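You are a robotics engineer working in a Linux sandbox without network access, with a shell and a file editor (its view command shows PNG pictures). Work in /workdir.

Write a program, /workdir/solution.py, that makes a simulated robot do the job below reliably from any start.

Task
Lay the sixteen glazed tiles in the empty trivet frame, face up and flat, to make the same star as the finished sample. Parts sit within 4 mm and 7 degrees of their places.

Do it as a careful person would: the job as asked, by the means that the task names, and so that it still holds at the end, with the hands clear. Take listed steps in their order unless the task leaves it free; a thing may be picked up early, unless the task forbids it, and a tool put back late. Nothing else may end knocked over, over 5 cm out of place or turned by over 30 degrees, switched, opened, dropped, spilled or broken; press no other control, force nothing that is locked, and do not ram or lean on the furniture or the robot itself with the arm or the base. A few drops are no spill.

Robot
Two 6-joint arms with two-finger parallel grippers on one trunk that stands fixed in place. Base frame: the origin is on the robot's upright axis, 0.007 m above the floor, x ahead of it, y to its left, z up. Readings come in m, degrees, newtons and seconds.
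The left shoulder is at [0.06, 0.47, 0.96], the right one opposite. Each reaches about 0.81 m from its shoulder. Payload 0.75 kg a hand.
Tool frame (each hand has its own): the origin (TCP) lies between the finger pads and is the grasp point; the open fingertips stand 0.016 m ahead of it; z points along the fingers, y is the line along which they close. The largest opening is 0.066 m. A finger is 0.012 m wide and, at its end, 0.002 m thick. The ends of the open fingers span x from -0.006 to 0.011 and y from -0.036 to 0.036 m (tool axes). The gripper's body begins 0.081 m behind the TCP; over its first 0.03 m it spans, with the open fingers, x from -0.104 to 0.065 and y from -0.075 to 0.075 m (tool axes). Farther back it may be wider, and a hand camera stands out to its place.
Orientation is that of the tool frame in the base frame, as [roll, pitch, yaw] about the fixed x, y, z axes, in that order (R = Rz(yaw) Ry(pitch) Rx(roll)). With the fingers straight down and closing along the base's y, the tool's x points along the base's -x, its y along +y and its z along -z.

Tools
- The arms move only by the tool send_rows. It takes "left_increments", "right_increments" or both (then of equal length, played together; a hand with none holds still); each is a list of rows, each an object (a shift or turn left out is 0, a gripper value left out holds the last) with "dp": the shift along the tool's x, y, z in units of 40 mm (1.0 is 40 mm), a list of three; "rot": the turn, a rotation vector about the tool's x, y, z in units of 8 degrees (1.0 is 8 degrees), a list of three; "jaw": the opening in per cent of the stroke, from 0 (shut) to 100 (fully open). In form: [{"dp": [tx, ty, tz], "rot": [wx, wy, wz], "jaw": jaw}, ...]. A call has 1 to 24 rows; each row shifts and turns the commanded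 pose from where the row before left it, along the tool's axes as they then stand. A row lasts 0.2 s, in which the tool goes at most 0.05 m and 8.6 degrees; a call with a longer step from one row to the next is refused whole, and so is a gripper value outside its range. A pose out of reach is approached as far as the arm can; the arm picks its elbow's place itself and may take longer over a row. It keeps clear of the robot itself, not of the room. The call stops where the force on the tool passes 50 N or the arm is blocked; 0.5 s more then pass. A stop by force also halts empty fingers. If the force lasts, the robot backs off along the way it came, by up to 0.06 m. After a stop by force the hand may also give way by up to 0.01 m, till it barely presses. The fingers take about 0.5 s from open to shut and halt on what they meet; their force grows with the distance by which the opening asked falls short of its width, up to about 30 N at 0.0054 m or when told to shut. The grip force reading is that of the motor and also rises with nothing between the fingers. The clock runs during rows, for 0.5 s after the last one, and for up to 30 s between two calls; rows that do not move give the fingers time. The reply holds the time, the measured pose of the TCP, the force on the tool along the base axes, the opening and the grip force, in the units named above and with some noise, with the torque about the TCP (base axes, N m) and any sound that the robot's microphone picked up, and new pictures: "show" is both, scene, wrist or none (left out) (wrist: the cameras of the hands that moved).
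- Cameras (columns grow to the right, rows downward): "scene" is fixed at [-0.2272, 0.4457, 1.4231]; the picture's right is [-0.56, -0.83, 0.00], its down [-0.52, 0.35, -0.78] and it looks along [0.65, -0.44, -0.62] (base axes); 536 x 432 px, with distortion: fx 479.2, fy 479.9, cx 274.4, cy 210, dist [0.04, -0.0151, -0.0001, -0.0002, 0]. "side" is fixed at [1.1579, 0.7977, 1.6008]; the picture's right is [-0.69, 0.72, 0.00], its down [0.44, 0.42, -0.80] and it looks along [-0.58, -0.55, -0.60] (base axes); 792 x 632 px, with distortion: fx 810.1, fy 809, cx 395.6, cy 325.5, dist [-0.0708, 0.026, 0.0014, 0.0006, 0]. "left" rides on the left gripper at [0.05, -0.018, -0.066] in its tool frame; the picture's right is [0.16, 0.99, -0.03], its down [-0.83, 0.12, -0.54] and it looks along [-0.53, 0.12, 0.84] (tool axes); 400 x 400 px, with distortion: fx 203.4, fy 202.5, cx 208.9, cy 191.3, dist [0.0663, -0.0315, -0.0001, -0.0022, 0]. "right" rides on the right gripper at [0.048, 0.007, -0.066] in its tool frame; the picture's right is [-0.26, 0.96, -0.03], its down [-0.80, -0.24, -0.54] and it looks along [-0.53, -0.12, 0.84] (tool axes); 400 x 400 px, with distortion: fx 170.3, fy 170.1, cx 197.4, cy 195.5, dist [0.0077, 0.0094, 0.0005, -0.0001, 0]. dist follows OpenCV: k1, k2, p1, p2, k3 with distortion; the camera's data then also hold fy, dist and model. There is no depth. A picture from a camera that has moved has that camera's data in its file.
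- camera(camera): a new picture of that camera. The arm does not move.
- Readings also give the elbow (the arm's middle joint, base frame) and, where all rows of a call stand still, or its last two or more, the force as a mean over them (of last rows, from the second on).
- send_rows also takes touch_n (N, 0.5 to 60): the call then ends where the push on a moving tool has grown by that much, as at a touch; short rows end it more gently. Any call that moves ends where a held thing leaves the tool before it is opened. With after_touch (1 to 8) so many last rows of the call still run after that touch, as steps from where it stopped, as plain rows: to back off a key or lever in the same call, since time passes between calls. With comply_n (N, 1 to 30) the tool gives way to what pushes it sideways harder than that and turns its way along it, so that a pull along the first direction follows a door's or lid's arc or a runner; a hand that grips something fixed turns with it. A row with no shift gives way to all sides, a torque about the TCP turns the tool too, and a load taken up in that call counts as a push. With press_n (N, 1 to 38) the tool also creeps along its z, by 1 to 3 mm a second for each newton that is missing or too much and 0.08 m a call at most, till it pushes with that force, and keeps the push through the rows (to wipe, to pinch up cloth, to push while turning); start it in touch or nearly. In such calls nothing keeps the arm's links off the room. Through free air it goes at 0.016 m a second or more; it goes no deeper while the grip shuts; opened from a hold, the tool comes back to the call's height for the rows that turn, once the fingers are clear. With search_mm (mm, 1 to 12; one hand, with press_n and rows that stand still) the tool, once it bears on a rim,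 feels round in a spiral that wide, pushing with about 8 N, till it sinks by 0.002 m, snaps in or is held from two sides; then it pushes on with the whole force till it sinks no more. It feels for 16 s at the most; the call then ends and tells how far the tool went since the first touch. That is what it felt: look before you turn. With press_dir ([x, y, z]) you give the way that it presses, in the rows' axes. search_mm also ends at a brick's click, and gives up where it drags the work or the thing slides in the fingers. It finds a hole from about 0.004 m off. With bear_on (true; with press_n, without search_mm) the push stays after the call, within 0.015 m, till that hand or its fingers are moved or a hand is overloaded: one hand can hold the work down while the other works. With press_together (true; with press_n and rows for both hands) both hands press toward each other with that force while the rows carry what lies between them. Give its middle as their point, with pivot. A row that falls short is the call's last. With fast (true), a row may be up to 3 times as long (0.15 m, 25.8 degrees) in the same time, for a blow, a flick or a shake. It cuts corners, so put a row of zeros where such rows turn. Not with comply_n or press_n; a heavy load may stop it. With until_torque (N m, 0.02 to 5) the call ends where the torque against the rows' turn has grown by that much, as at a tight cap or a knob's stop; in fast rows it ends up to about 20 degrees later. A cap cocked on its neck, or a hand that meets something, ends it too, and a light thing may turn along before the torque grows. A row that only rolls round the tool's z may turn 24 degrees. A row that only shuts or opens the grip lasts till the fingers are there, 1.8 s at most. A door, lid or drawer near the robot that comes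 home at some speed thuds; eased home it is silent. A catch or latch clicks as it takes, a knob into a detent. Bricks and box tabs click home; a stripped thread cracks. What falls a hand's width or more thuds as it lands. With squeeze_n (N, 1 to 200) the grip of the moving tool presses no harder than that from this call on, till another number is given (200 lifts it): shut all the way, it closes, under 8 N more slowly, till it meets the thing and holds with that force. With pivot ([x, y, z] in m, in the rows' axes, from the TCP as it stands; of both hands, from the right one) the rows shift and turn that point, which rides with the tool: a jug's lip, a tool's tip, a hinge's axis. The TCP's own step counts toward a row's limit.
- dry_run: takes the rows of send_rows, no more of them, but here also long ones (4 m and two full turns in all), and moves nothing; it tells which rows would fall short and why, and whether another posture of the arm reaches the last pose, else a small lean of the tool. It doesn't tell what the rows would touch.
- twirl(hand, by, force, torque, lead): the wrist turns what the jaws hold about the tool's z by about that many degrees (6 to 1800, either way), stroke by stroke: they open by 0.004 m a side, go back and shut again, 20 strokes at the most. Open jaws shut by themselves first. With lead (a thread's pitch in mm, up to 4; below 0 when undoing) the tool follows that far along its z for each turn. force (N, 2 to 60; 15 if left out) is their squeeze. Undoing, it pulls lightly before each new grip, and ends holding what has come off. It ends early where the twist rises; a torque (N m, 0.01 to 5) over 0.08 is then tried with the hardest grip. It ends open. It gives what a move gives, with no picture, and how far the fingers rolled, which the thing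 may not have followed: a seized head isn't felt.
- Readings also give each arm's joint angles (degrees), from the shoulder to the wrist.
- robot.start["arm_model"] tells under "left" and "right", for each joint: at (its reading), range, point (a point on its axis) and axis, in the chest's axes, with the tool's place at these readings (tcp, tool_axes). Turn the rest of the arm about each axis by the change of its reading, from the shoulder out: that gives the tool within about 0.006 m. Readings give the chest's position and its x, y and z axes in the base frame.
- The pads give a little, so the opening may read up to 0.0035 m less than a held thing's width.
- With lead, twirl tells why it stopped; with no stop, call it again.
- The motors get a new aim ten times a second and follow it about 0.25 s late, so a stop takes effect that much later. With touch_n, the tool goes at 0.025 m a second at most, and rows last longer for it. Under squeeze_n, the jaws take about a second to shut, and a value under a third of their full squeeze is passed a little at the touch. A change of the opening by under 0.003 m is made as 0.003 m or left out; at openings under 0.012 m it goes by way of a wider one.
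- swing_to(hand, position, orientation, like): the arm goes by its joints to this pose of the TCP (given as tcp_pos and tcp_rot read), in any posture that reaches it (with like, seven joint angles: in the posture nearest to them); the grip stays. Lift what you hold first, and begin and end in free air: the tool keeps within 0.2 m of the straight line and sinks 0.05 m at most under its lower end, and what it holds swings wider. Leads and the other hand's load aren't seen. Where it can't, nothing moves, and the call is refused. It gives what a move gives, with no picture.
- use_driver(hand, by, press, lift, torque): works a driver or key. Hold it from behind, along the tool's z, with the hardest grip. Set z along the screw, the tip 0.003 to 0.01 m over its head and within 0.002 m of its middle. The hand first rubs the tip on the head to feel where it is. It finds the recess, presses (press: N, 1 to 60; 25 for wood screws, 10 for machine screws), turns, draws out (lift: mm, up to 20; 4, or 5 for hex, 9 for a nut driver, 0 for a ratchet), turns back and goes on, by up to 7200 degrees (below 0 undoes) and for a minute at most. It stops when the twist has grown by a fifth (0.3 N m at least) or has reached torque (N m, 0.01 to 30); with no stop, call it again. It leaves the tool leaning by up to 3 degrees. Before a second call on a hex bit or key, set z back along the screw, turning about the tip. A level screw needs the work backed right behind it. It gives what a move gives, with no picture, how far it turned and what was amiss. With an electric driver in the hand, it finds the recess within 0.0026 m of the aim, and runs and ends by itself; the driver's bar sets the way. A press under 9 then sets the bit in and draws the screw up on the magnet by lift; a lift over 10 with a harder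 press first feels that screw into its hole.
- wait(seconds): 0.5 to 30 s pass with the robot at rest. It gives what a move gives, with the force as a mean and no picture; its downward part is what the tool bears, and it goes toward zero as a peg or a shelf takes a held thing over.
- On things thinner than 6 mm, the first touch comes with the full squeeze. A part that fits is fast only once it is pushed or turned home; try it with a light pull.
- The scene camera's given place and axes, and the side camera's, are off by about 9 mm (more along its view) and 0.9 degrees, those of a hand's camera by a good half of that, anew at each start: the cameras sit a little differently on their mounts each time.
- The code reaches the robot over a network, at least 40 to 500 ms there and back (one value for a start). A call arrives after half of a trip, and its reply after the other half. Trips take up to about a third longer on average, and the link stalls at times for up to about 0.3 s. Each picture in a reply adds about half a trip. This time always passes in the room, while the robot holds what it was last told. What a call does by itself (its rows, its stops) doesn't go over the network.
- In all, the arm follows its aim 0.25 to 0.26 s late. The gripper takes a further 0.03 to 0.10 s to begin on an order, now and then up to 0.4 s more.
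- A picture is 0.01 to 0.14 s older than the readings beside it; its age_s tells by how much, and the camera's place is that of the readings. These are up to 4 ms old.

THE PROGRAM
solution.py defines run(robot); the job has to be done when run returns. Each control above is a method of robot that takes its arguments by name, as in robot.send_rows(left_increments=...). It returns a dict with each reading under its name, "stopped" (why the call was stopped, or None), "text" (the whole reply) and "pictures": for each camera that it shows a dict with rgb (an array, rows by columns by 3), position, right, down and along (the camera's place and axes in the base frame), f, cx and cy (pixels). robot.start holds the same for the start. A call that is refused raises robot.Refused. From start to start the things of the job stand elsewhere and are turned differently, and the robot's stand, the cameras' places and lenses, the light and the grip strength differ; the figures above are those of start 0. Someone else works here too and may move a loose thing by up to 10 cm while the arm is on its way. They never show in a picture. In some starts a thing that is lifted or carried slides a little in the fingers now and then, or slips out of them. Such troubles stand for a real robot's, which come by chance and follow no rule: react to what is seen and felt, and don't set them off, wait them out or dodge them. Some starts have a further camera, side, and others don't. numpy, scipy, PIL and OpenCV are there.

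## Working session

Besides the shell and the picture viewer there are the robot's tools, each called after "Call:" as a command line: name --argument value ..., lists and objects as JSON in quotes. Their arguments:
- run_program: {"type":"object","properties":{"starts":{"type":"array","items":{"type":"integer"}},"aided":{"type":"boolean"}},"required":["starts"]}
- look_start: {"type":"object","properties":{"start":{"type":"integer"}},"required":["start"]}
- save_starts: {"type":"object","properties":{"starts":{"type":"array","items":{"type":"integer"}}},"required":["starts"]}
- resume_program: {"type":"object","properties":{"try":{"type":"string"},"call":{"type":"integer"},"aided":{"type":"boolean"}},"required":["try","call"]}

Start 0 reads:
clock: 0.0
left_tcp_pos: [0.4151, 0.3867, 1.0088]
left_tcp_rot: [179.9, -0.9, 179.9]
left_contact_force: [-0.2, -0.2, -0.2]
left_wrist_torque: [0.02, 0.0, 0.0]
left_gripper_width: 0.066
left_gripper_force: 0.0
left_joint angles: [13.1, 2.4, 0.0, 97.0, 0.1, 81.6, 13.0]
left_elbow: [0.1299, 0.4541, 1.2571]
right_tcp_pos: [0.3983, -0.5959, 0.9456]
right_tcp_rot: [179.4, -1.4, 179.8]
right_contact_force: [-0.3, -0.4, 0.8]
right_wrist_torque: [-0.01, 0.01, 0.0]
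right_gripper_width: 0.066
right_gripper_force: 0.2
right_joint angles: [-20.4, 5.2, 0.0, 105.9, 0.0, 70.5, -20.3]
right_elbow: [0.1412, -0.4999, 1.253]
chest position: [0.0, 0.0, 0.96]
chest axes: [[1.0, -0.0002, 0.0], [0.0002, 1.0, 0.0], [0.0, 0.0, 1.0]]
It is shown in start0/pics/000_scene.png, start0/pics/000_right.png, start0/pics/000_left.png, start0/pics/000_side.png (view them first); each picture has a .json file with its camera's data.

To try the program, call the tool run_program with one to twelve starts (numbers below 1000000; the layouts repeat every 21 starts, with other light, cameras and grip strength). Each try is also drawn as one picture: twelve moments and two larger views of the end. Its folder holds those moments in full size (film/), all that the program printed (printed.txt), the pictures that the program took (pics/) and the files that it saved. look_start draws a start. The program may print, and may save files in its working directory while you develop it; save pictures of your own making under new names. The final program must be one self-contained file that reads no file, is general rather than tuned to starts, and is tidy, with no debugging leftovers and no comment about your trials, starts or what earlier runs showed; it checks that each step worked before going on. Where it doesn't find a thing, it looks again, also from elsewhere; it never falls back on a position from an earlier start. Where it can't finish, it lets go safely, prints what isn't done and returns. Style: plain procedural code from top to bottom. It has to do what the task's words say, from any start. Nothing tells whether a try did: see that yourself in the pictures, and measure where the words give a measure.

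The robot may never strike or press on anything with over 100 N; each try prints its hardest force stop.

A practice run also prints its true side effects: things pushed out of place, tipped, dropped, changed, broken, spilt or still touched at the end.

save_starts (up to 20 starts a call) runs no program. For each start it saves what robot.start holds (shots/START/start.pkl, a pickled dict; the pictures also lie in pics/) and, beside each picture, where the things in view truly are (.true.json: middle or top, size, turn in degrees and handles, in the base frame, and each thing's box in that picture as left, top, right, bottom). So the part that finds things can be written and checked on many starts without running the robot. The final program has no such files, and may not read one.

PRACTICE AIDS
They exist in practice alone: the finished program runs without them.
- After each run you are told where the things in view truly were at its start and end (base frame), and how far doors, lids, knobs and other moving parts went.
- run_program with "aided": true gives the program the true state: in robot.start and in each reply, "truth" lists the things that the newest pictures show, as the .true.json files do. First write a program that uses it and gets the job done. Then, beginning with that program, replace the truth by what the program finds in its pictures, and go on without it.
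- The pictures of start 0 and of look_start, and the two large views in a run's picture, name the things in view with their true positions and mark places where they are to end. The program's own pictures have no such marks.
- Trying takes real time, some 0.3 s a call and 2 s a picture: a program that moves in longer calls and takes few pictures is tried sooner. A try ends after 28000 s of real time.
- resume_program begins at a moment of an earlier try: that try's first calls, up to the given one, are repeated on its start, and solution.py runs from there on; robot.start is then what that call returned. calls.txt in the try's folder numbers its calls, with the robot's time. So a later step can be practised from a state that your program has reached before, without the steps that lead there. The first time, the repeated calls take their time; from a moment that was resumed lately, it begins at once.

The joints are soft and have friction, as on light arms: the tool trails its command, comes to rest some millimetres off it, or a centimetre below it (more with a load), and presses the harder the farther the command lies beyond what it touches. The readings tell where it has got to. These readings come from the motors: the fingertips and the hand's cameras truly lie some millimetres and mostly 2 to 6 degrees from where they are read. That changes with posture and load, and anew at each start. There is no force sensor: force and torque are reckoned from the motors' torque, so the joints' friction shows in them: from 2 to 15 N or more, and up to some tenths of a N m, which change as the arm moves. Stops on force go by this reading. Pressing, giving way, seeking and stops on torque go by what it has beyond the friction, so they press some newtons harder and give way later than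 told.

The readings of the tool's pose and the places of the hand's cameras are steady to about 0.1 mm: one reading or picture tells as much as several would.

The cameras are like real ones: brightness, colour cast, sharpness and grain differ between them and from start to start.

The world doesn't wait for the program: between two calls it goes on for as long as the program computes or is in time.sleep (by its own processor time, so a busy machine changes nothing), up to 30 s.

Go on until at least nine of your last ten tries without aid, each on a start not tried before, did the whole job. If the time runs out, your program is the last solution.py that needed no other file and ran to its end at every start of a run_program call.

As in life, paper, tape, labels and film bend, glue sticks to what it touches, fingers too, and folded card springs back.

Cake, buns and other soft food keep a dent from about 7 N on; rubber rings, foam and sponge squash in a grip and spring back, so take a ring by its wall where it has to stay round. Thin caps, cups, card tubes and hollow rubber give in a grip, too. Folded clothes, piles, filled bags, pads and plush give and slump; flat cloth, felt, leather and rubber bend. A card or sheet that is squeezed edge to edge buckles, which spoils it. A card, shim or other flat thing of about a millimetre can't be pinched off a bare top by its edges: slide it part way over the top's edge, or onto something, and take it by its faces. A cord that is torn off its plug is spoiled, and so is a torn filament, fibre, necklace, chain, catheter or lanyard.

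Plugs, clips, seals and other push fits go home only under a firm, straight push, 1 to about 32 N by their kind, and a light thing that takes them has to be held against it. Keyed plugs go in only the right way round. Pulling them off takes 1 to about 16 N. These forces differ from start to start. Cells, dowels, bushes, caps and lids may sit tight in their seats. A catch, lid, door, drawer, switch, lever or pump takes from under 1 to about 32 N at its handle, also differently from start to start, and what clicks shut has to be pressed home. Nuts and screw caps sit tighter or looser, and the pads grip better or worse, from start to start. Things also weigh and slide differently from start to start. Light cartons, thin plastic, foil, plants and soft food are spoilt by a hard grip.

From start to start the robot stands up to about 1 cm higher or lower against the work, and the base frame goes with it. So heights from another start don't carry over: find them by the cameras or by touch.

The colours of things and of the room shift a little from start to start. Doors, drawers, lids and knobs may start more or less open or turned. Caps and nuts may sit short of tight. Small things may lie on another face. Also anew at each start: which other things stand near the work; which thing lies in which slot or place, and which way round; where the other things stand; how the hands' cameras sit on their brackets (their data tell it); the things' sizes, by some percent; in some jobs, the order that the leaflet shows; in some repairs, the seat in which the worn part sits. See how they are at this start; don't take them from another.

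```bash
cd /workdir; ls -laR . | head -50; for f in start0/pics/*.json; do echo $f; cat $f; echo; done; nproc; free -g; python3 -V
```

```text
.:
total 16
drwxr-xr-x  4 agent agent 4096 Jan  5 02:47 .
drwxr-xr-x 22 root  root  4096 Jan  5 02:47 ..
drwxr-xr-x  2 agent agent 4096 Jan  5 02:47 pics
drwxr-xr-x  3 agent agent 4096 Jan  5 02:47 start0

./pics:
total 8
drwxr-xr-x 2 agent agent 4096 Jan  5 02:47 .
drwxr-xr-x 4 agent agent 4096 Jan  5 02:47 ..

./start0:
total 12
drwxr-xr-x 3 agent agent 4096 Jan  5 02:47 .
drwxr-xr-x 4 agent agent 4096 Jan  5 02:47 ..
drwxr-xr-x 2 agent agent 4096 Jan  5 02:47 pics

./start0/pics:
total 1708
drwxr-xr-x 2 agent agent   4096 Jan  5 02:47 .
drwxr-xr-x 3 agent agent   4096 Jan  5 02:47 ..
-rw-r--r-- 1 agent agent    278 Jan  1  1970 000_left.json
-rw-r--r-- 1 agent agent 276628 Jan  1  1970 000_left.png
-rw-r--r-- 1 agent agent    276 Jan  1  1970 000_right.json
-rw-r--r-- 1 agent agent 231701 Jan  1  1970 000_right.png
-rw-r--r-- 1 agent agent    277 Jan  1  1970 000_scene.json
-rw-r--r-- 1 agent agent 422098 Jan  1  1970 000_scene.png
-rw-r--r-- 1 agent agent    273 Jan  1  1970 000_side.json
-rw-r--r-- 1 agent agent 782952 Jan  1  1970 000_side.png
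start0/pics/000_left.json
{"position": [0.3661, 0.3686, 1.0766], "right": [-0.1608, 0.9862, 0.0393], "down": [0.8422, 0.1163, 0.5265], "along": [0.5146, 0.1177, -0.8493], "f": 203.4, "cx": 208.9, "cy": 191.3, "fy": 202.5, "dist": [0.0663, -0.0315, -0.0001, -0.0022, 0], "model": "radial", "age_s": 0.038}
start0/pics/000_right.json
{"position": [0.3516, -0.5901, 1.0123], "right": [0.2695, 0.9624, 0.032], "down": [0.8166, -0.246, 0.5221], "along": [0.5104, -0.1146, -0.8523], "f": 170.3, "cx": 197.4, "cy": 195.5, "fy": 170.1, "dist": [0.0077, 0.0094, 0.0005, -0.0001, 0], "model": "radial", "age_s": 0.039}
start0/pics/000_scene.json
{"position": [-0.2272, 0.4457, 1.4231], "right": [-0.5598, -0.8286, 0.0], "down": [-0.5151, 0.348, -0.7833], "along": [0.6491, -0.4385, -0.6217], "f": 479.2, "cx": 274.4, "cy": 210.0, "fy": 479.9, "dist": [0.04, -0.0151, -0.0001, -0.0002, 0], "model": "radial", "age_s": 0.042}
start0/pics/000_side.json
{"position": [1.1579, 0.7977, 1.6008], "right": [-0.689, 0.7247, 0.0], "down": [0.4367, 0.4152, -0.798], "along": [-0.5784, -0.5499, -0.6026], "f": 810.1, "cx": 395.6, "cy": 325.5, "fy": 809.0, "dist": [-0.0708, 0.026, 0.0014, 0.0006, 0], "model": "radial", "age_s": 0.049}
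2
               total        used        free      shared  buff/cache   available
Mem:               3           0           3           0           0           3
Swap:              0           0           0
Python 3.13.15
```

View /workdir/start0/pics/000_scene.png

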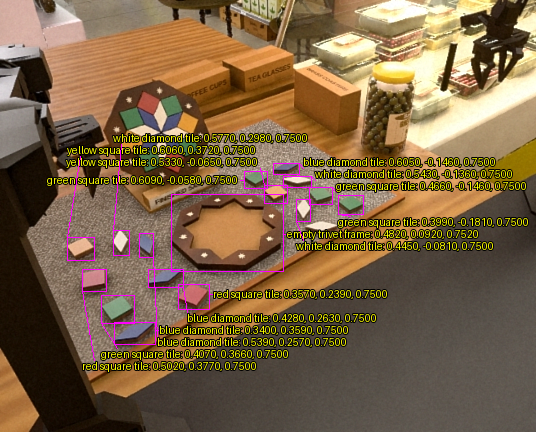

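View /workdir/start0/pics/000_right.png

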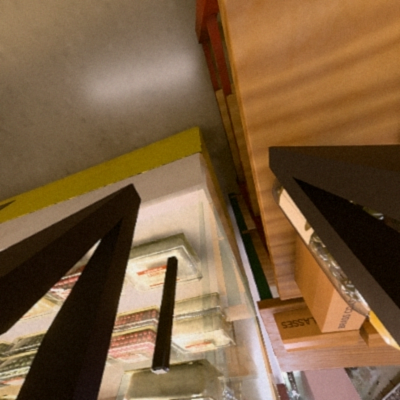

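View /workdir/start0/pics/000_left.png

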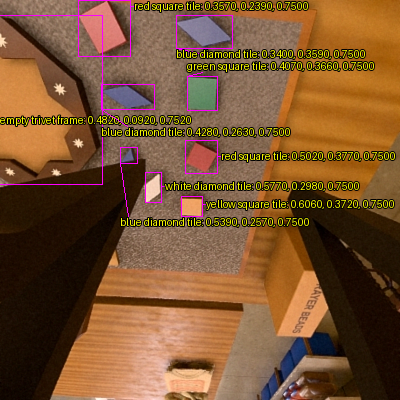

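View /workdir/start0/pics/000_side.png

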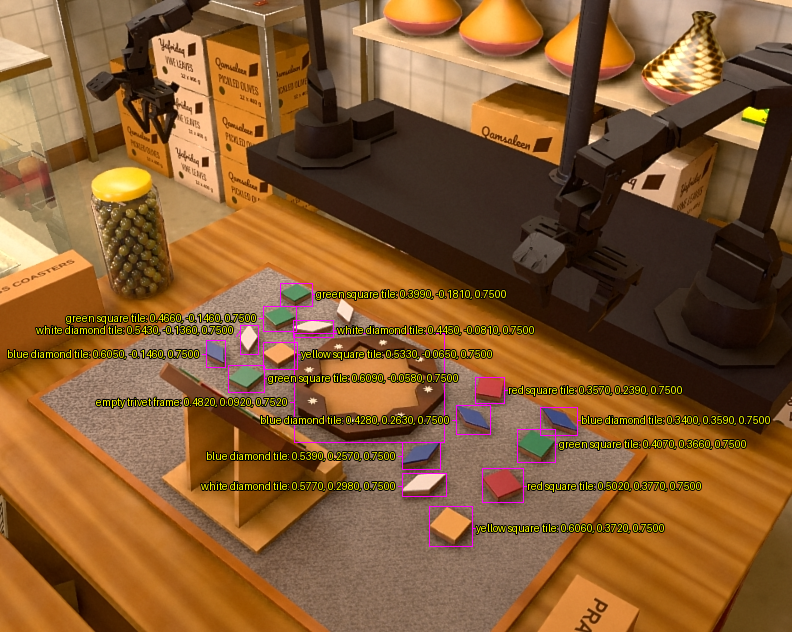

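Call:
save_starts --starts '[0,1,2,3,4,5,6,7,8,9,10,11]'

```text
shots/0: start.pkl, pics/000_scene.true.json, pics/000_right.true.json, pics/000_left.true.json, pics/000_side.true.json
shots/1: start.pkl, pics/000_scene.true.json, pics/000_right.true.json, pics/000_left.true.json, pics/000_side.true.json
shots/2: start.pkl, pics/000_scene.true.json, pics/000_right.true.json, pics/000_left.true.json, pics/000_side.true.json
shots/3: start.pkl, pics/000_scene.true.json, pics/000_right.true.json, pics/000_left.true.json, pics/000_side.true.json
shots/4: start.pkl, pics/000_scene.true.json, pics/000_right.true.json, pics/000_left.true.json, pics/000_side.true.json
shots/5: start.pkl, pics/000_scene.true.json, pics/000_right.true.json, pics/000_left.true.json, pics/000_side.true.json
shots/6: start.pkl, pics/000_scene.true.json, pics/000_right.true.json, pics/000_left.true.json, pics/000_side.true.json
shots/7: start.pkl, pics/000_scene.true.json, pics/000_right.true.json, pics/000_left.true.json, pics/000_side.true.json
shots/8: start.pkl, pics/000_scene.true.json, pics/000_right.true.json, pics/000_left.true.json, pics/000_side.true.json
shots/9: start.pkl, pics/000_scene.true.json, pics/000_right.true.json, pics/000_left.true.json, pics/000_side.true.json
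shots/10: start.pkl, pics/000_scene.true.json, pics/000_right.true.json, pics/000_left.true.json, pics/000_side.true.json
shots/11: start.pkl, pics/000_scene.true.json, pics/000_right.true.json, pics/000_left.true.json, pics/000_side.true.json
```

```bash
cd /workdir; ls shots/0 shots/0/pics; cat shots/0/pics/000_scene.true.json; echo; python3 -c "
import pickle
s=pickle.load(open('shots/0/start.pkl','rb'))
for k,v in s.items():
    if k=='pictures':
        for c,p in v.items(): print(c,{a:(b if a!='rgb' else b.shape) for a,b in p.items()})
    else: print(k,':',v)
"; pip list 2>/dev/null
```

```text
shots/0:
pics
start.pkl

shots/0/pics:
000_left.json
000_left.png
000_left.true.json
000_right.json
000_right.png
000_right.true.json
000_scene.json
000_scene.png
000_scene.true.json
000_side.json
000_side.png
000_side.true.json
{"time_s": 0.0, "things": [{"name": "empty trivet frame", "centre": [0.482, 0.092, 0.752], "size": [0.247, 0.247, 0.018], "yaw": -60.0, "tilt": 0, "foot_top_z": [0.743, 0.76], "box": [171, 194, 283, 271]}, {"name": "green square tile", "centre": [0.466, -0.146, 0.75], "size": [0.057, 0.057, 0.014], "yaw": -53.0, "tilt": 0, "foot_top_z": [0.743, 0.756], "box": [309, 187, 332, 204]}, {"name": "red square tile", "centre": [0.357, 0.239, 0.75], "size": [0.057, 0.057, 0.014], "yaw": -15.0, "tilt": 0, "foot_top_z": [0.743, 0.756], "box": [178, 284, 209, 309]}, {"name": "green square tile", "centre": [0.407, 0.366, 0.75], "size": [0.057, 0.057, 0.014], "yaw": -129.0, "tilt": 0, "foot_top_z": [0.743, 0.756], "box": [101, 295, 134, 323]}, {"name": "yellow square tile", "centre": [0.533, -0.065, 0.75], "size": [0.057, 0.057, 0.014], "yaw": 134.0, "tilt": 0, "foot_top_z": [0.743, 0.756], "box": [264, 185, 287, 203]}, {"name": "green square tile", "centre": [0.609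, -0.058, 0.75], "size": [0.057, 0.057, 0.014], "yaw": 145.0, "tilt": 0, "foot_top_z": [0.743, 0.756], "box": [244, 171, 267, 188]}, {"name": "red square tile", "centre": [0.502, 0.377, 0.75], "size": [0.057, 0.057, 0.014], "yaw": -64.0, "tilt": 0, "foot_top_z": [0.743, 0.756], "box": [82, 269, 106, 291]}, {"name": "green square tile", "centre": [0.399, -0.181, 0.75], "size": [0.057, 0.057, 0.014], "yaw": 45.0, "tilt": 0, "foot_top_z": [0.743, 0.756], "box": [338, 195, 363, 214]}, {"name": "yellow square tile", "centre": [0.606, 0.372, 0.75], "size": [0.057, 0.057, 0.014], "yaw": -39.0, "tilt": 0, "foot_top_z": [0.743, 0.756], "box": [67, 237, 94, 260]}, {"name": "blue diamond tile", "centre": [0.428, 0.263, 0.75], "size": [0.069, 0.03, 0.014], "yaw": -94.0, "tilt": 0, "foot_top_z": [0.743, 0.756], "box": [148, 269, 183, 287]}, {"name": "white diamond tile", "centre": [0.543, -0.136, 0.75], "size": [0.069, 0.03, 0.014], "yaw": -129.0, "tilt": 0, "foot_top_z": [0.743, 0.756], "box": [283, 176, 311, 187]}, {"name": "blue diamond tile", "centre": [0.605, -0.146, 0.75], "size": [0.069, 0.03, 0.014], "yaw": 77.0, "tilt": 0, "foot_top_z": [0.743, 0.756], "box": [273, 163, 299, 174]}, {"name": "white diamond tile", "centre": [0.445, -0.081, 0.75], "size": [0.069, 0.03, 0.014], "yaw": 142.0, "tilt": 0, "foot_top_z": [0.743, 0.756], "box": [296, 199, 310, 221]}, {"name": "blue diamond tile", "centre": [0.34, 0.359, 0.75], "size": [0.069, 0.03, 0.014], "yaw": 86.0, "tilt": 0, "foot_top_z": [0.743, 0.756], "box": [114, 322, 155, 344]}, {"name": "white diamond tile", "centre": [0.577, 0.298, 0.75], "size": [0.069, 0.03, 0.014], "yaw": -19.0, "tilt": 0, "foot_top_z": [0.743, 0.756], "box": [113, 230, 129, 255]}, {"name": "blue diamond tile", "centre": [0.539, 0.257, 0.75], "size": [0.069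, 0.03, 0.014], "yaw": 170.0, "tilt": 0, "foot_top_z": [0.743, 0.756], "box": [139, 233, 153, 257]}]}
stopped : None
text : clock: 0.0
left_tcp_pos: [0.4151, 0.3867, 1.0088]
left_tcp_rot: [179.9, -0.9, 179.9]
left_contact_force: [-0.2, -0.2, -0.2]
left_wrist_torque: [0.02, 0.0, 0.0]
left_gripper_width: 0.066
left_gripper_force: 0.0
left_joint angles: [13.1, 2.4, 0.0, 97.0, 0.1, 81.6, 13.0]
left_elbow: [0.1299, 0.4541, 1.2571]
right_tcp_pos: [0.3983, -0.5959, 0.9456]
right_tcp_rot: [179.4, -1.4, 179.8]
right_contact_force: [-0.3, -0.4, 0.8]
right_wrist_torque: [-0.01, 0.01, 0.0]
right_gripper_width: 0.066
right_gripper_force: 0.2
right_joint angles: [-20.4, 5.2, 0.0, 105.9, 0.0, 70.5, -20.3]
right_elbow: [0.1412, -0.4999, 1.253]
chest position: [0.0, 0.0, 0.96]
chest axes: [[1.0, -0.0002, 0.0], [0.0002, 1.0, 0.0], [0.0, 0.0, 1.0]]
clock : 0.0
left_tcp_pos : [0.4151, 0.3867, 1.0088]
left_tcp_rot : [179.9, -0.9, 179.9]
left_contact_force : [-0.2, -0.2, -0.2]
left_wrist_torque : [0.02, 0.0, 0.0]
left_gripper_width : 0.066
left_gripper_force : 0.0
left_joint angles : [13.1, 2.4, 0.0, 97.0, 0.1, 81.6, 13.0]
left_elbow : [0.1299, 0.4541, 1.2571]
right_tcp_pos : [0.3983, -0.5959, 0.9456]
right_tcp_rot : [179.4, -1.4, 179.8]
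right_contact_force : [-0.3, -0.4, 0.8]
right_wrist_torque : [-0.01, 0.01, 0.0]
right_gripper_width : 0.066
right_gripper_force : 0.2
right_joint angles : [-20.4, 5.2, 0.0, 105.9, 0.0, 70.5, -20.3]
right_elbow : [0.1412, -0.4999, 1.253]
chest position : [0.0, 0.0, 0.96]
chest axes : [[1.0, -0.0002, 0.0], [0.0002, 1.0, 0.0], [0.0, 0.0, 1.0]]
scene {'position': array([-0.2272,  0.4457,  1.4231]), 'right': array([-0.5598, -0.8286,  0.    ]), 'down': array([-0.5151,  0.348 , -0.7833]), 'along': array([ 0.6491, -0.4385, -0.6217]), 'f': 479.2, 'cx': 274.4, 'cy': 210.0, 'fy': 479.9, 'dist': array([ 0.04  , -0.0151, -0.0001, -0.0002,  0.    ]), 'model': 'radial', 'age_s': 0.042, 'rgb': (432, 536, 3)}
right {'position': array([ 0.3516, -0.5901,  1.0123]), 'right': array([0.2695, 0.9624, 0.032 ]), 'down': array([ 0.8166, -0.246 ,  0.5221]), 'along': array([ 0.5104, -0.1146, -0.8523]), 'f': 170.3, 'cx': 197.4, 'cy': 195.5, 'fy': 170.1, 'dist': array([ 0.0077,  0.0094,  0.0005, -0.0001,  0.    ]), 'model': 'radial', 'age_s': 0.039, 'rgb': (400, 400, 3)}
left {'position': array([0.3661, 0.3686, 1.0766]), 'right': array([-0.1608,  0.9862,  0.0393]), 'down': array([0.8422, 0.1163, 0.5265]), 'along': array([ 0.5146,  0.1177, -0.8493]), 'f': 203.4, 'cx': 208.9, 'cy': 191.3, 'fy': 202.5, 'dist': array([ 0.0663, -0.0315, -0.0001, -0.0022,  0.    ]), 'model': 'radial', 'age_s': 0.038, 'rgb': (400, 400, 3)}
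side {'position': array([1.1579, 0.7977, 1.6008]), 'right': array([-0.689 ,  0.7247,  0.    ]), 'down': array([ 0.4367,  0.4152, -0.798 ]), 'along': array([-0.5784, -0.5499, -0.6026]), 'f': 810.1, 'cx': 395.6, 'cy': 325.5, 'fy': 809.0, 'dist': array([-0.0708,  0.026 ,  0.0014,  0.0006,  0.    ]), 'model': 'radial', 'age_s': 0.049, 'rgb': (632, 792, 3)}
arm_model : {'left': {'at': [13.14, 2.36, 0.01, 97.0, 0.11, 81.58, 13.03], 'range': [[-175.0, 175.0], [-104.0, 70.0], [0.0, 0.0], [2.0, 178.0], [-175.0, 175.0], [-105.0, 126.0], [-175.0, 175.0]], 'point': [[0.06, 0.47, -0.048], [0.06, 0.47, 0.0], [0.06, 0.47, 0.0], [0.13, 0.4537, 0.2973], [0.3222, 0.4088, 0.2648], [0.4183, 0.3864, 0.2485], [0.4165, 0.3866, 0.1438]], 'axis': [[0.0, 0.0, -1.0], [0.2273, 0.9738, 0.0], [0.0, 0.0, 0.0], [0.2273, 0.9738, 0.0], [-0.9609, 0.2243, 0.1626], [0.227, 0.9739, -0.0019], [0.0164, -0.0019, 0.9999]], 'slides': [False, False, False, False, False, False, False], 'tcp': [0.4151, 0.3868, 0.0488], 'tool_axes': [[-0.9999, 0.0007, 0.0156], [0.0007, 1.0, 0.0019], [-0.0156, 0.0019, -0.9999]]}, 'right': {'at': [-20.39, 5.21, 0.0, 105.91, 0.03, 70.48, -20.29], 'range': [[-175.0, 175.0], [-104.0, 70.0], [0.0, 0.0], [2.0, 178.0], [-175.0, 175.0], [-105.0, 126.0], [-175.0, 175.0]], 'point': [[0.06, -0.47, -0.0481], [0.06, -0.47, 0.0], [0.06, -0.47, 0.0], [0.1411, -0.5002, 0.2934], [0.316, -0.5652, 0.2213], [0.4034, -0.5977, 0.1853], [0.4007, -0.5966, 0.0806]], 'axis': [[0.0, 0.0, 1.0], [0.3485, 0.9373, 0.0], [0.0, 0.0, 0.0], [0.3485, 0.9373, 0.0], [0.8744, -0.3251, -0.3603], [0.3486, 0.9373, 0.0004], [-0.0261, 0.0101, -0.9996]], 'slides': [False, False, False, False, False, False, False], 'tcp': [0.3983, -0.5957, -0.0144], 'tool_axes': [[-0.9997, 0.0027, 0.0253], [0.0029, 0.9999, 0.0101], [-0.0253, 0.0101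, -0.9996]]}}
```

Call:
save_starts --starts '[12,13,14,15,16,17,18,19,20]'

```text
shots/12: start.pkl, pics/000_scene.true.json, pics/000_right.true.json, pics/000_left.true.json, pics/000_side.true.json
shots/13: start.pkl, pics/000_scene.true.json, pics/000_right.true.json, pics/000_left.true.json, pics/000_side.true.json
shots/14: start.pkl, pics/000_scene.true.json, pics/000_right.true.json, pics/000_left.true.json, pics/000_side.true.json
shots/15: start.pkl, pics/000_scene.true.json, pics/000_right.true.json, pics/000_left.true.json, pics/000_side.true.json
shots/16: start.pkl, pics/000_scene.true.json, pics/000_right.true.json, pics/000_left.true.json, pics/000_side.true.json
shots/17: start.pkl, pics/000_scene.true.json, pics/000_right.true.json, pics/000_left.true.json, pics/000_side.true.json
shots/18: start.pkl, pics/000_scene.true.json, pics/000_right.true.json, pics/000_left.true.json, pics/000_side.true.json
shots/19: start.pkl, pics/000_scene.true.json, pics/000_right.true.json, pics/000_left.true.json, pics/000_side.true.json
shots/20: start.pkl, pics/000_scene.true.json, pics/000_right.true.json, pics/000_left.true.json, pics/000_side.true.json
```

```bash
cd /workdir; mkdir -p v; cat > mont.py <<'E'
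import pickle,numpy as np,cv2
def load(i): return pickle.load(open(f'shots/{i}/start.pkl','rb'))
for g in range(4):
    ims=[]
    for i in range(g*6,min(21,g*6+6)):
        im=load(i)['pictures']['scene']['rgb'].copy()
        print(i,im.shape,[ (c,p['rgb'].shape[:2],p['f']) for c,p in load(i)['pictures'].items()], load(i)['pictures']['scene']['position'])
        im=cv2.resize(im,(536,432))
        cv2.putText(im,str(i),(5,25),0,1,(255,255,0),2)
        ims.append(im)
    while len(ims)<6: ims.append(ims[0]*0)
    cv2.imwrite(f'v/m{g}.png',np.vstack([np.hstack(ims[:3]),np.hstack(ims[3:])])[...,::-1])
E
python3 mont.py; python3 -c "import cv2,scipy,numpy;print(cv2.__version__,scipy.__version__,numpy.__version__)"
```

```text
0 (432, 536, 3) [('scene', (432, 536), 479.2), ('right', (400, 400), 170.3), ('left', (400, 400), 203.4), ('side', (632, 792), 810.1)] [-0.2272  0.4457  1.4231]
1 (432, 536, 3) [('scene', (432, 536), 554.0), ('right', (400, 400), 198.4), ('left', (400, 400), 208.7), ('side', (632, 792), 742.0)] [0.23   0.7409 1.4227]
2 (432, 536, 3) [('scene', (432, 536), 474.8), ('right', (400, 400), 195.5), ('left', (400, 400), 195.3), ('side', (632, 792), 671.3)] [0.1163 0.6344 1.4528]
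3 (432, 536, 3) [('scene', (432, 536), 445.2), ('right', (400, 400), 217.4), ('left', (400, 400), 187.5), ('side', (632, 792), 802.1)] [ 0.4335 -0.6388  1.5212]
4 (432, 536, 3) [('scene', (432, 536), 591.4), ('right', (400, 400), 200.6), ('left', (400, 400), 176.4), ('side', (632, 792), 794.1)] [0.1055 0.7233 1.3915]
5 (432, 536, 3) [('scene', (432, 536), 505.5), ('right', (400, 400), 172.2), ('left', (400, 400), 201.4), ('side', (632, 792), 810.1)] [0.7531 0.5381 1.4349]
6 (432, 536, 3) [('scene', (432, 536), 579.8), ('right', (400, 400), 212.9), ('left', (400, 400), 199.7), ('side', (632, 792), 564.3)] [0.2893 0.8499 1.7218]
7 (432, 536, 3) [('scene', (432, 536), 563.5), ('right', (400, 400), 209.5), ('left', (400, 400), 187.1), ('side', (632, 792), 775.9)] [0.3226 0.7026 1.4357]
8 (432, 536, 3) [('scene', (432, 536), 579.8), ('right', (400, 400), 198.9), ('left', (400, 400), 198.1), ('side', (632, 792), 780.5)] [-0.0496  1.3307  1.8204]
9 (432, 536, 3) [('scene', (432, 536), 469.2), ('right', (400, 400), 196.0), ('left', (400, 400), 188.6), ('side', (632, 792), 802.1)] [1.0784 0.1887 1.4301]
10 (432, 536, 3) [('scene', (432, 536), 521.7), ('right', (400, 400), 210.9), ('left', (400, 400), 228.1), ('side', (632, 792), 715.9)] [0.3288 0.5583 1.5802]
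11 (432, 536, 3) [('scene', (432, 536), 507.4), ('right', (400, 400), 209.2), ('left', (400, 400), 207.9), ('side', (632, 792), 617.7)] [0.2667 0.724  1.399 ]
12 (432, 536, 3) [('scene', (432, 536), 427.7), ('right', (400, 400), 208.6), ('left', (400, 400), 179.6), ('side', (632, 792), 802.1)] [1.1142 0.7852 1.465 ]
13 (432, 536, 3) [('scene', (432, 536), 562.3), ('right', (400, 400), 208.6), ('left', (400, 400), 175.5), ('side', (632, 792), 783.8)] [0.2559 0.6716 1.3466]
14 (432, 536, 3) [('scene', (432, 536), 507.8), ('right', (400, 400), 205.6), ('left', (400, 400), 181.9), ('side', (632, 792), 708.3)] [1.0881 0.2041 1.4586]
15 (432, 536, 3) [('scene', (432, 536), 597.4), ('right', (400, 400), 205.9), ('left', (400, 400), 185.9), ('side', (632, 792), 802.1)] [ 0.8222 -0.7192  1.7503]
16 (432, 536, 3) [('scene', (432, 536), 609.4), ('right', (400, 400), 216.9), ('left', (400, 400), 212.8), ('side', (632, 792), 710.1)] [-0.0053  0.5882  1.9307]
17 (432, 536, 3) [('scene', (432, 536), 511.0), ('right', (400, 400), 166.4), ('left', (400, 400), 203.2), ('side', (632, 792), 818.2)] [ 0.2196 -0.6309  1.3832]
18 (432, 536, 3) [('scene', (432, 536), 526.6), ('right', (400, 400), 169.0), ('left', (400, 400), 183.1), ('side', (632, 792), 708.7)] [ 0.1207 -0.4141  1.5925]
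19 (432, 536, 3) [('scene', (432, 536), 597.4), ('right', (400, 400), 200.6), ('left', (400, 400), 178.9), ('side', (632, 792), 708.1)] [ 0.0283 -0.5008  1.8737]
20 (432, 536, 3) [('scene', (432, 536), 530.0), ('right', (400, 400), 172.1), ('left', (400, 400), 202.9), ('side', (632, 792), 675.7)] [ 0.1693 -0.6381  1.3801]
4.12.0 1.16.1 2.3.5
```

View /workdir/v/m0.png

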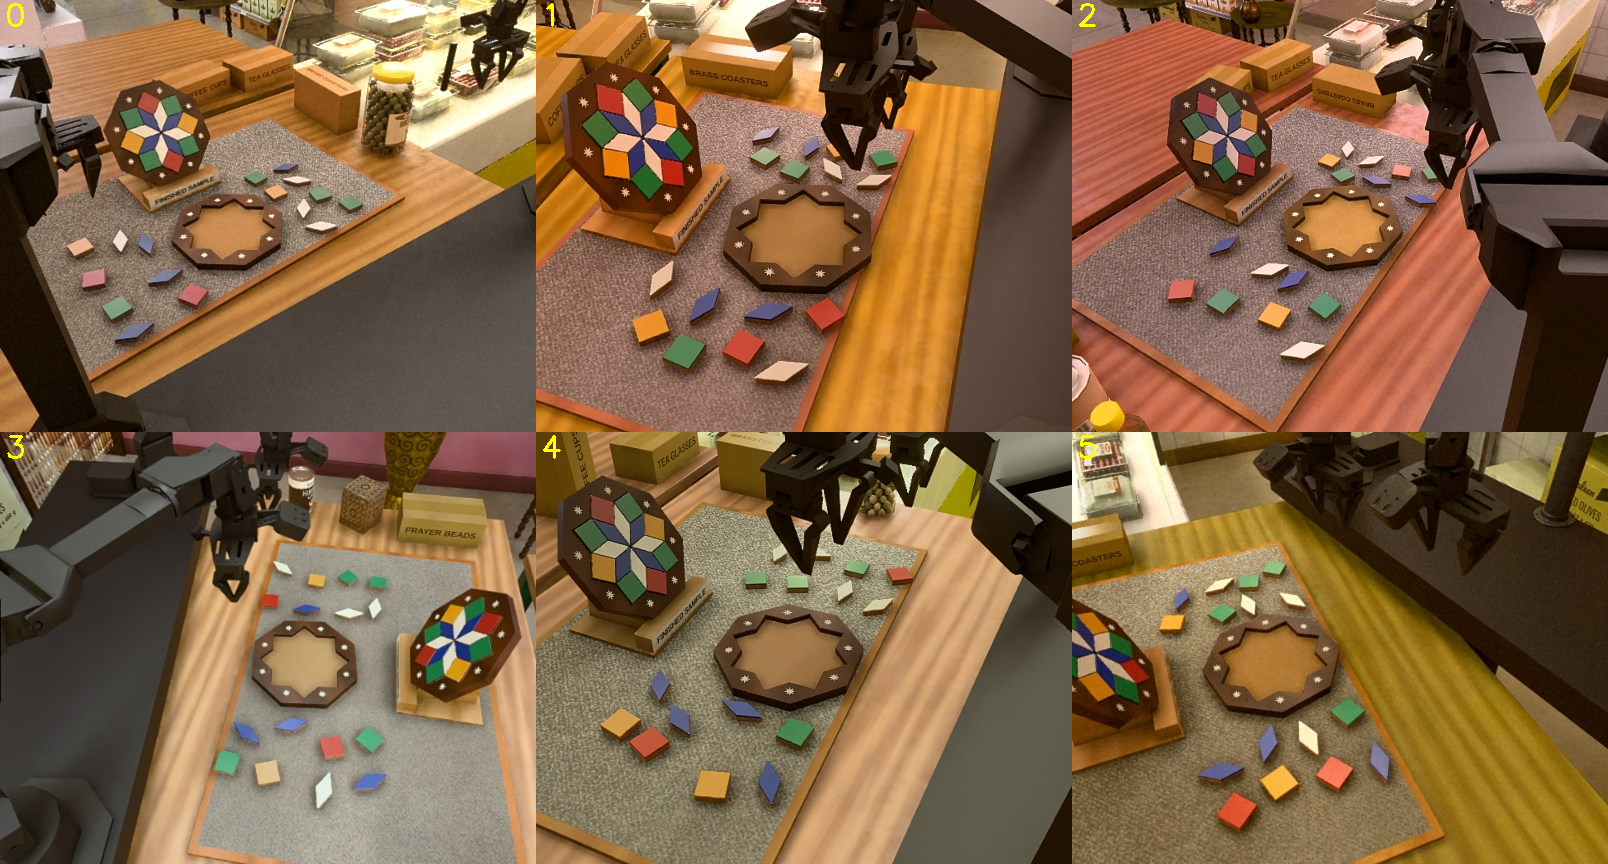

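View /workdir/v/m1.png

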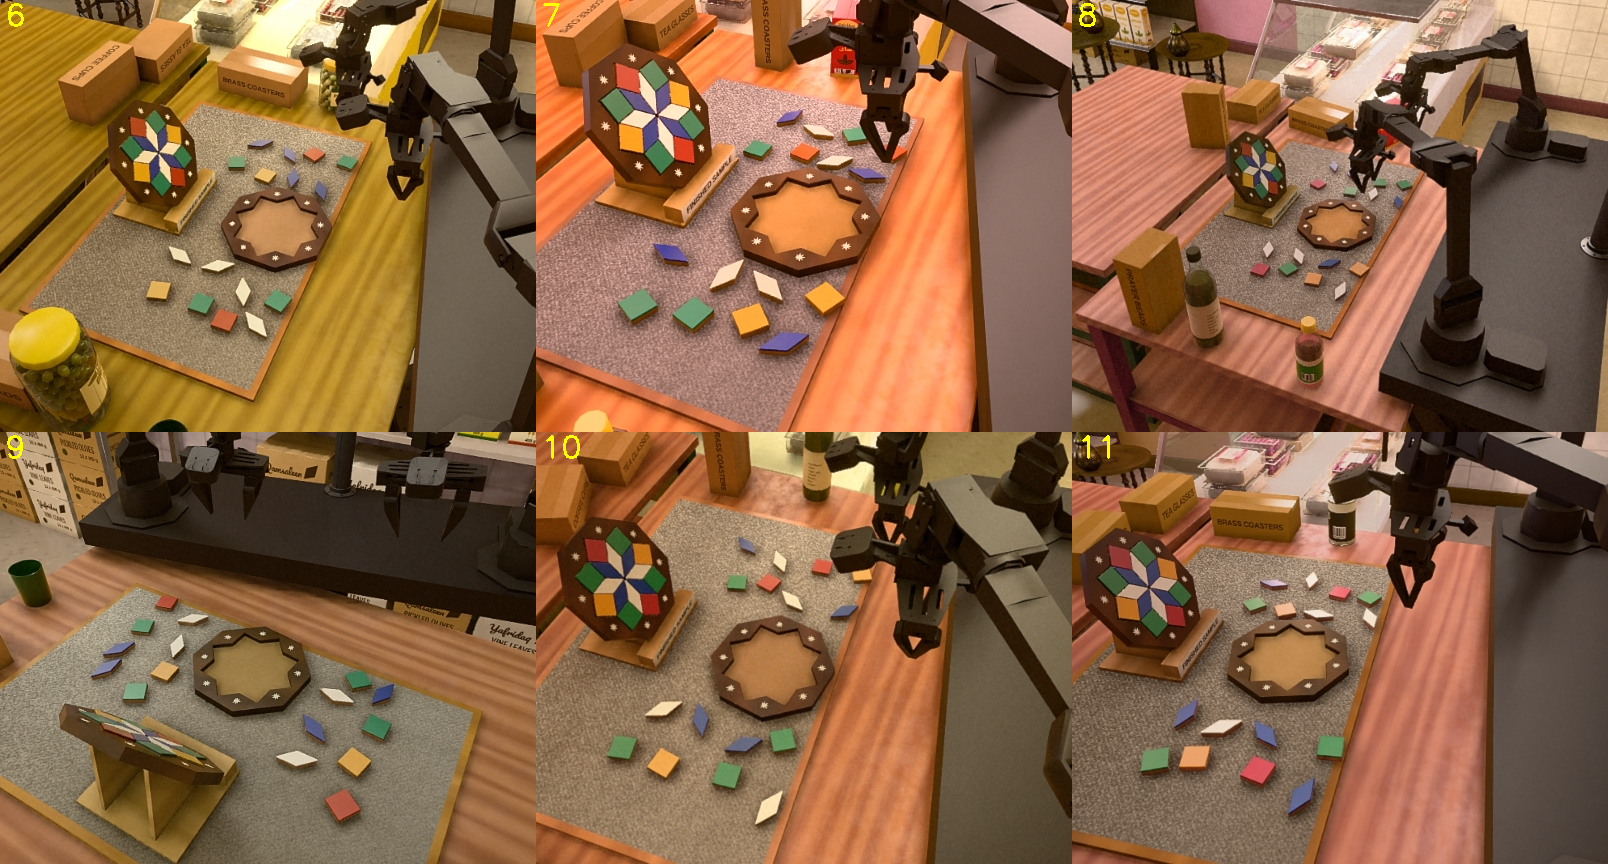

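View /workdir/v/m2.png

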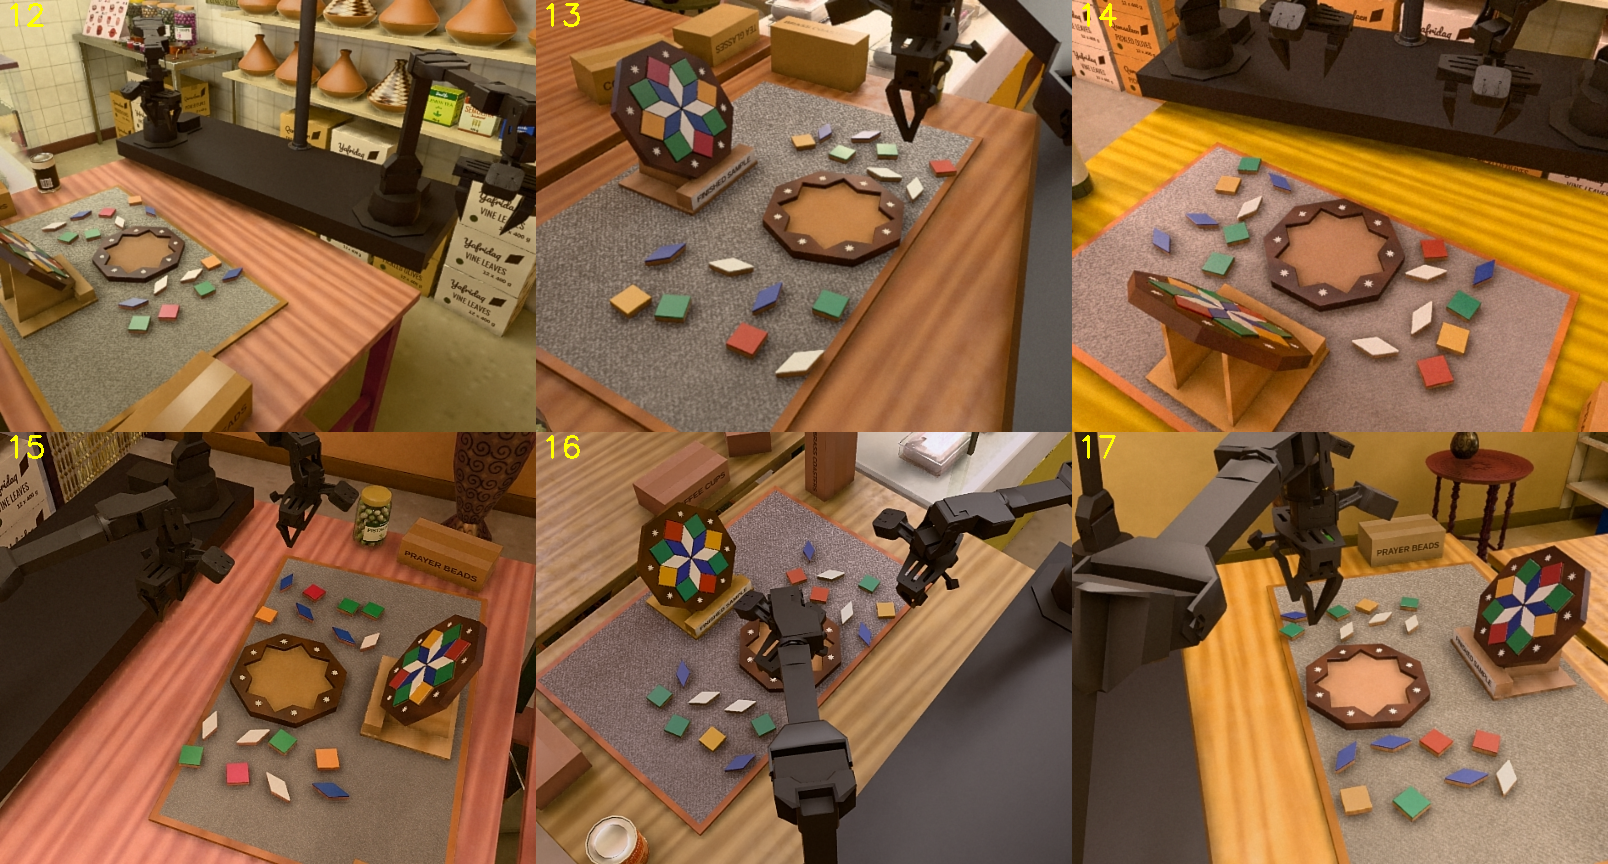

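```bash
cd /workdir; cat > t1.py <<'E'
import pickle,numpy as np,cv2,json,glob
for i in range(21):
    T={}
    for f in glob.glob(f'shots/{i}/pics/*.true.json'):
        for t in json.load(open(f))['things']:
            T[(t['name'],tuple(t['centre']))]=t
    fr=[t for t in T.values() if 'frame' in t['name']][0]
    tl=[t for t in T.values() if 'tile' in t['name']]
    c=np.array([t['centre'] for t in tl])
    s=pickle.load(open(f'shots/{i}/start.pkl','rb'))
    print(i,fr['centre'],fr['size'],fr['yaw'],fr['foot_top_z'],len(tl),c.min(0),c.max(0),set(tuple(t['size']) for t in tl),set(t['tilt'] for t in tl),[t['name'] for t in T.values() if 'tile' not in t['name'] and 'frame' not in t['name']],s['left_tcp_pos'],s['right_tcp_pos'],s['arm_model']['left']['point'][1],s['chest position'])
a=cv2.imread('shots/7/pics/000_scene.png')[30:380,30:400]
b=cv2.imread('shots/1/pics/000_scene.png')[50:400,10:380]
cv2.imwrite('v/z.png',cv2.resize(np.hstack([a,b]),None,fx=2.5,fy=2.5,interpolation=cv2.INTER_CUBIC))
E
python3 t1.py
```

```text
0 [0.482, 0.092, 0.752] [0.247, 0.247, 0.018] -60.0 [0.743, 0.76] 15 [ 0.34  -0.181  0.75 ] [0.609 0.377 0.75 ] {(0.057, 0.057, 0.014), (0.069, 0.03, 0.014)} {0} [] [0.4151, 0.3867, 1.0088] [0.3983, -0.5959, 0.9456] [0.06, 0.47, 0.0] [0.0, 0.0, 0.96]
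1 [0.469, 0.09, 0.755] [0.269, 0.269, 0.019] -52.0 [0.745, 0.764] 15 [ 0.374 -0.169  0.753] [0.642 0.367 0.753] {(0.075, 0.033, 0.015), (0.062, 0.062, 0.015)} {0} [] [0.3355, 0.2499, 1.0874] [0.3506, -0.0279, 0.9557] [0.06, 0.47, 0.0] [-0.0, -0.0001, 0.9599]
2 [0.511, -0.013, 0.757] [0.263, 0.263, 0.019] -71.0 [0.747, 0.766] 15 [ 0.4   -0.284  0.754] [0.681 0.301 0.754] {(0.073, 0.032, 0.015), (0.06, 0.06, 0.015)} {0} [] [0.2722, 0.0961, 1.0639] [0.4042, -0.2026, 0.9946] [0.06, 0.47, 0.0] [-0.0, -0.0, 0.96]
3 [0.455, -0.057, 0.754] [0.244, 0.244, 0.017] -68.0 [0.745, 0.763] 15 [ 0.311 -0.343  0.752] [0.644 0.248 0.752] {(0.068, 0.03, 0.014), (0.056, 0.056, 0.014)} {0} [] [0.3675, 0.1971, 0.9825] [0.333, -0.1151, 1.0396] [0.06, 0.47, 0.0] [0.0, -0.0001, 0.96]
4 [0.468, 0.082, 0.758] [0.242, 0.242, 0.017] -60.0 [0.749, 0.767] 15 [ 0.365 -0.213  0.756] [0.63  0.354 0.756] {(0.056, 0.056, 0.013), (0.067, 0.03, 0.013)} {0} [] [0.3351, 0.2507, 1.0866] [0.345, -0.0708, 1.007] [0.06, 0.47, 0.0] [-0.0002, 0.0001, 0.9598]
5 [0.49, -0.063, 0.752] [0.256, 0.256, 0.018] -68.0 [0.743, 0.761] 15 [ 0.341 -0.335  0.75 ] [0.682 0.221 0.75 ] {(0.059, 0.059, 0.014), (0.071, 0.031, 0.014)} {0} [] [0.3178, 0.1531, 1.0429] [0.3394, -0.0926, 0.9956] [0.06, 0.47, 0.0] [-0.0001, -0.0, 0.9598]
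6 [0.5, -0.029, 0.767] [0.251, 0.251, 0.018] -78.0 [0.758, 0.776] 15 [ 0.376 -0.311  0.765] [0.693 0.241 0.765] {(0.07, 0.031, 0.014), (0.058, 0.058, 0.014)} {0} [] [0.2592, 0.1289, 1.095] [0.3732, -0.1868, 0.9985] [0.06, 0.47, 0.0] [-0.0, 0.0, 0.96]
7 [0.458, 0.0, 0.766] [0.263, 0.263, 0.019] -84.0 [0.757, 0.776] 15 [ 0.321 -0.306  0.764] [0.666 0.26  0.764] {(0.073, 0.032, 0.015), (0.06, 0.06, 0.015)} {0} [] [0.3293, 0.1278, 1.0435] [0.3325, -0.1166, 1.0234] [0.06, 0.47, 0.0] [-0.0001, 0.0001, 0.9599]
8 [0.502, 0.09, 0.754] [0.242, 0.242, 0.017] -53.0 [0.745, 0.763] 15 [ 0.364 -0.197  0.752] [0.644 0.36  0.752] {(0.056, 0.056, 0.013), (0.067, 0.03, 0.013)} {0} [] [0.3701, 0.1923, 1.0065] [0.3405, -0.0872, 1.0149] [0.06, 0.47, 0.0] [-0.0001, 0.0, 0.9599]
9 [0.47, -0.037, 0.761] [0.243, 0.243, 0.017] -86.0 [0.753, 0.77] 15 [ 0.33  -0.314  0.759] [0.707 0.224 0.759] {(0.068, 0.03, 0.014), (0.056, 0.056, 0.014)} {0} [] [0.3556, 0.2193, 1.0479] [0.331, -0.121, 1.019] [0.06, 0.47, 0.0] [0.0, 0.0001, 0.9602]
10 [0.498, -0.009, 0.749] [0.245, 0.245, 0.018] -84.0 [0.74, 0.758] 15 [ 0.369 -0.323  0.747] [0.705 0.267 0.747] {(0.068, 0.03, 0.014), (0.056, 0.056, 0.014)} {0} [] [0.2698, 0.1038, 1.0611] [0.3256, -0.1351, 1.0231] [0.06, 0.47, 0.0] [-0.0001, 0.0, 0.96]
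11 [0.545, 0.024, 0.763] [0.242, 0.242, 0.017] -51.0 [0.754, 0.771] 15 [ 0.413 -0.253  0.761] [0.674 0.314 0.761] {(0.067, 0.03, 0.013), (0.055, 0.055, 0.013)} {0} [] [0.314, 0.1618, 1.0463] [0.3057, -0.1768, 1.0701] [0.06, 0.47, 0.0] [0.0, -0.0, 0.9601]
12 [0.544, -0.035, 0.766] [0.246, 0.246, 0.018] -79.0 [0.757, 0.775] 15 [ 0.368 -0.328  0.764] [0.716 0.225 0.764] {(0.056, 0.056, 0.014), (0.069, 0.03, 0.014)} {0} [] [0.3327, 0.7105, 1.0562] [0.3132, -0.1628, 1.0332] [0.06, 0.47, 0.0] [-0.0001, -0.0001, 0.9601]
13 [0.473, -0.064, 0.753] [0.246, 0.246, 0.018] -59.0 [0.744, 0.762] 15 [ 0.328 -0.337  0.751] [0.685 0.241 0.751] {(0.068, 0.03, 0.014), (0.056, 0.056, 0.014)} {0} [] [0.3472, 0.0564, 1.026] [0.3882, -0.3306, 0.9944] [0.06, 0.47, 0.0] [-0.0, 0.0001, 0.96]
14 [0.515, 0.012, 0.761] [0.265, 0.265, 0.019] -82.0 [0.752, 0.771] 15 [ 0.335 -0.301  0.759] [0.703 0.285 0.759] {(0.061, 0.061, 0.015), (0.074, 0.032, 0.015)} {0} [] [0.3891, 0.2189, 0.9984] [0.3407, -0.0893, 1.0271] [0.06, 0.47, 0.0] [0.0001, 0.0001, 0.9599]
15 [0.521, 0.069, 0.757] [0.256, 0.256, 0.018] -60.0 [0.747, 0.766] 15 [ 0.389 -0.197  0.755] [0.701 0.356 0.755] {(0.059, 0.059, 0.014), (0.071, 0.031, 0.014)} {0} [] [0.447, 0.2616, 0.9919] [0.3425, -0.0777, 1.0343] [0.06, 0.47, 0.0] [-0.0001, -0.0, 0.96]
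16 [0.526, 0.007, 0.752] [0.25, 0.25, 0.018] -72.0 [0.743, 0.761] 15 [ 0.411 -0.259  0.75 ] [0.678 0.314 0.75 ] {(0.07, 0.031, 0.014), (0.057, 0.057, 0.014)} {0} [] [0.3902, 0.1461, 0.9791] [0.2733, -0.089, 1.0716] [0.06, 0.47, 0.0] [0.0, 0.0002, 0.9602]
17 [0.491, 0.051, 0.756] [0.24, 0.24, 0.017] -82.0 [0.747, 0.764] 15 [ 0.384 -0.219  0.754] [0.686 0.314 0.754] {(0.055, 0.055, 0.013), (0.067, 0.029, 0.013)} {0} [] [0.4308, 0.2907, 0.9998] [0.3434, -0.0801, 1.039] [0.06, 0.47, 0.0] [-0.0, 0.0001, 0.9598]
18 [0.468, -0.047, 0.75] [0.234, 0.234, 0.017] -65.0 [0.741, 0.758] 15 [ 0.341 -0.326  0.748] [0.673 0.229 0.748] {(0.054, 0.054, 0.013), (0.065, 0.029, 0.013)} {0} [] [0.3372, 0.1028, 1.0317] [0.4558, -0.355, 0.9866] [0.06, 0.47, 0.0] [-0.0, -0.0001, 0.9598]
19 [0.501, 0.045, 0.75] [0.261, 0.261, 0.019] -65.0 [0.741, 0.759] 15 [ 0.384 -0.223  0.748] [0.664 0.319 0.748] {(0.073, 0.032, 0.015), (0.06, 0.06, 0.015)} {0} [] [0.4837, 0.3365, 0.9757] [0.3333, -0.1144, 1.0337] [0.06, 0.47, 0.0] [0.0, -0.0001, 0.9601]
20 [0.462, 0.011, 0.764] [0.233, 0.233, 0.017] -63.0 [0.756, 0.773] 15 [ 0.35  -0.246  0.763] [0.623 0.326 0.763] {(0.053, 0.053, 0.013), (0.065, 0.029, 0.013)} {0} [] [0.3771, 0.1797, 1.0078] [0.345, -0.072, 1.0309] [0.06, 0.47, 0.0] [-0.0001, -0.0003, 0.96]
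```

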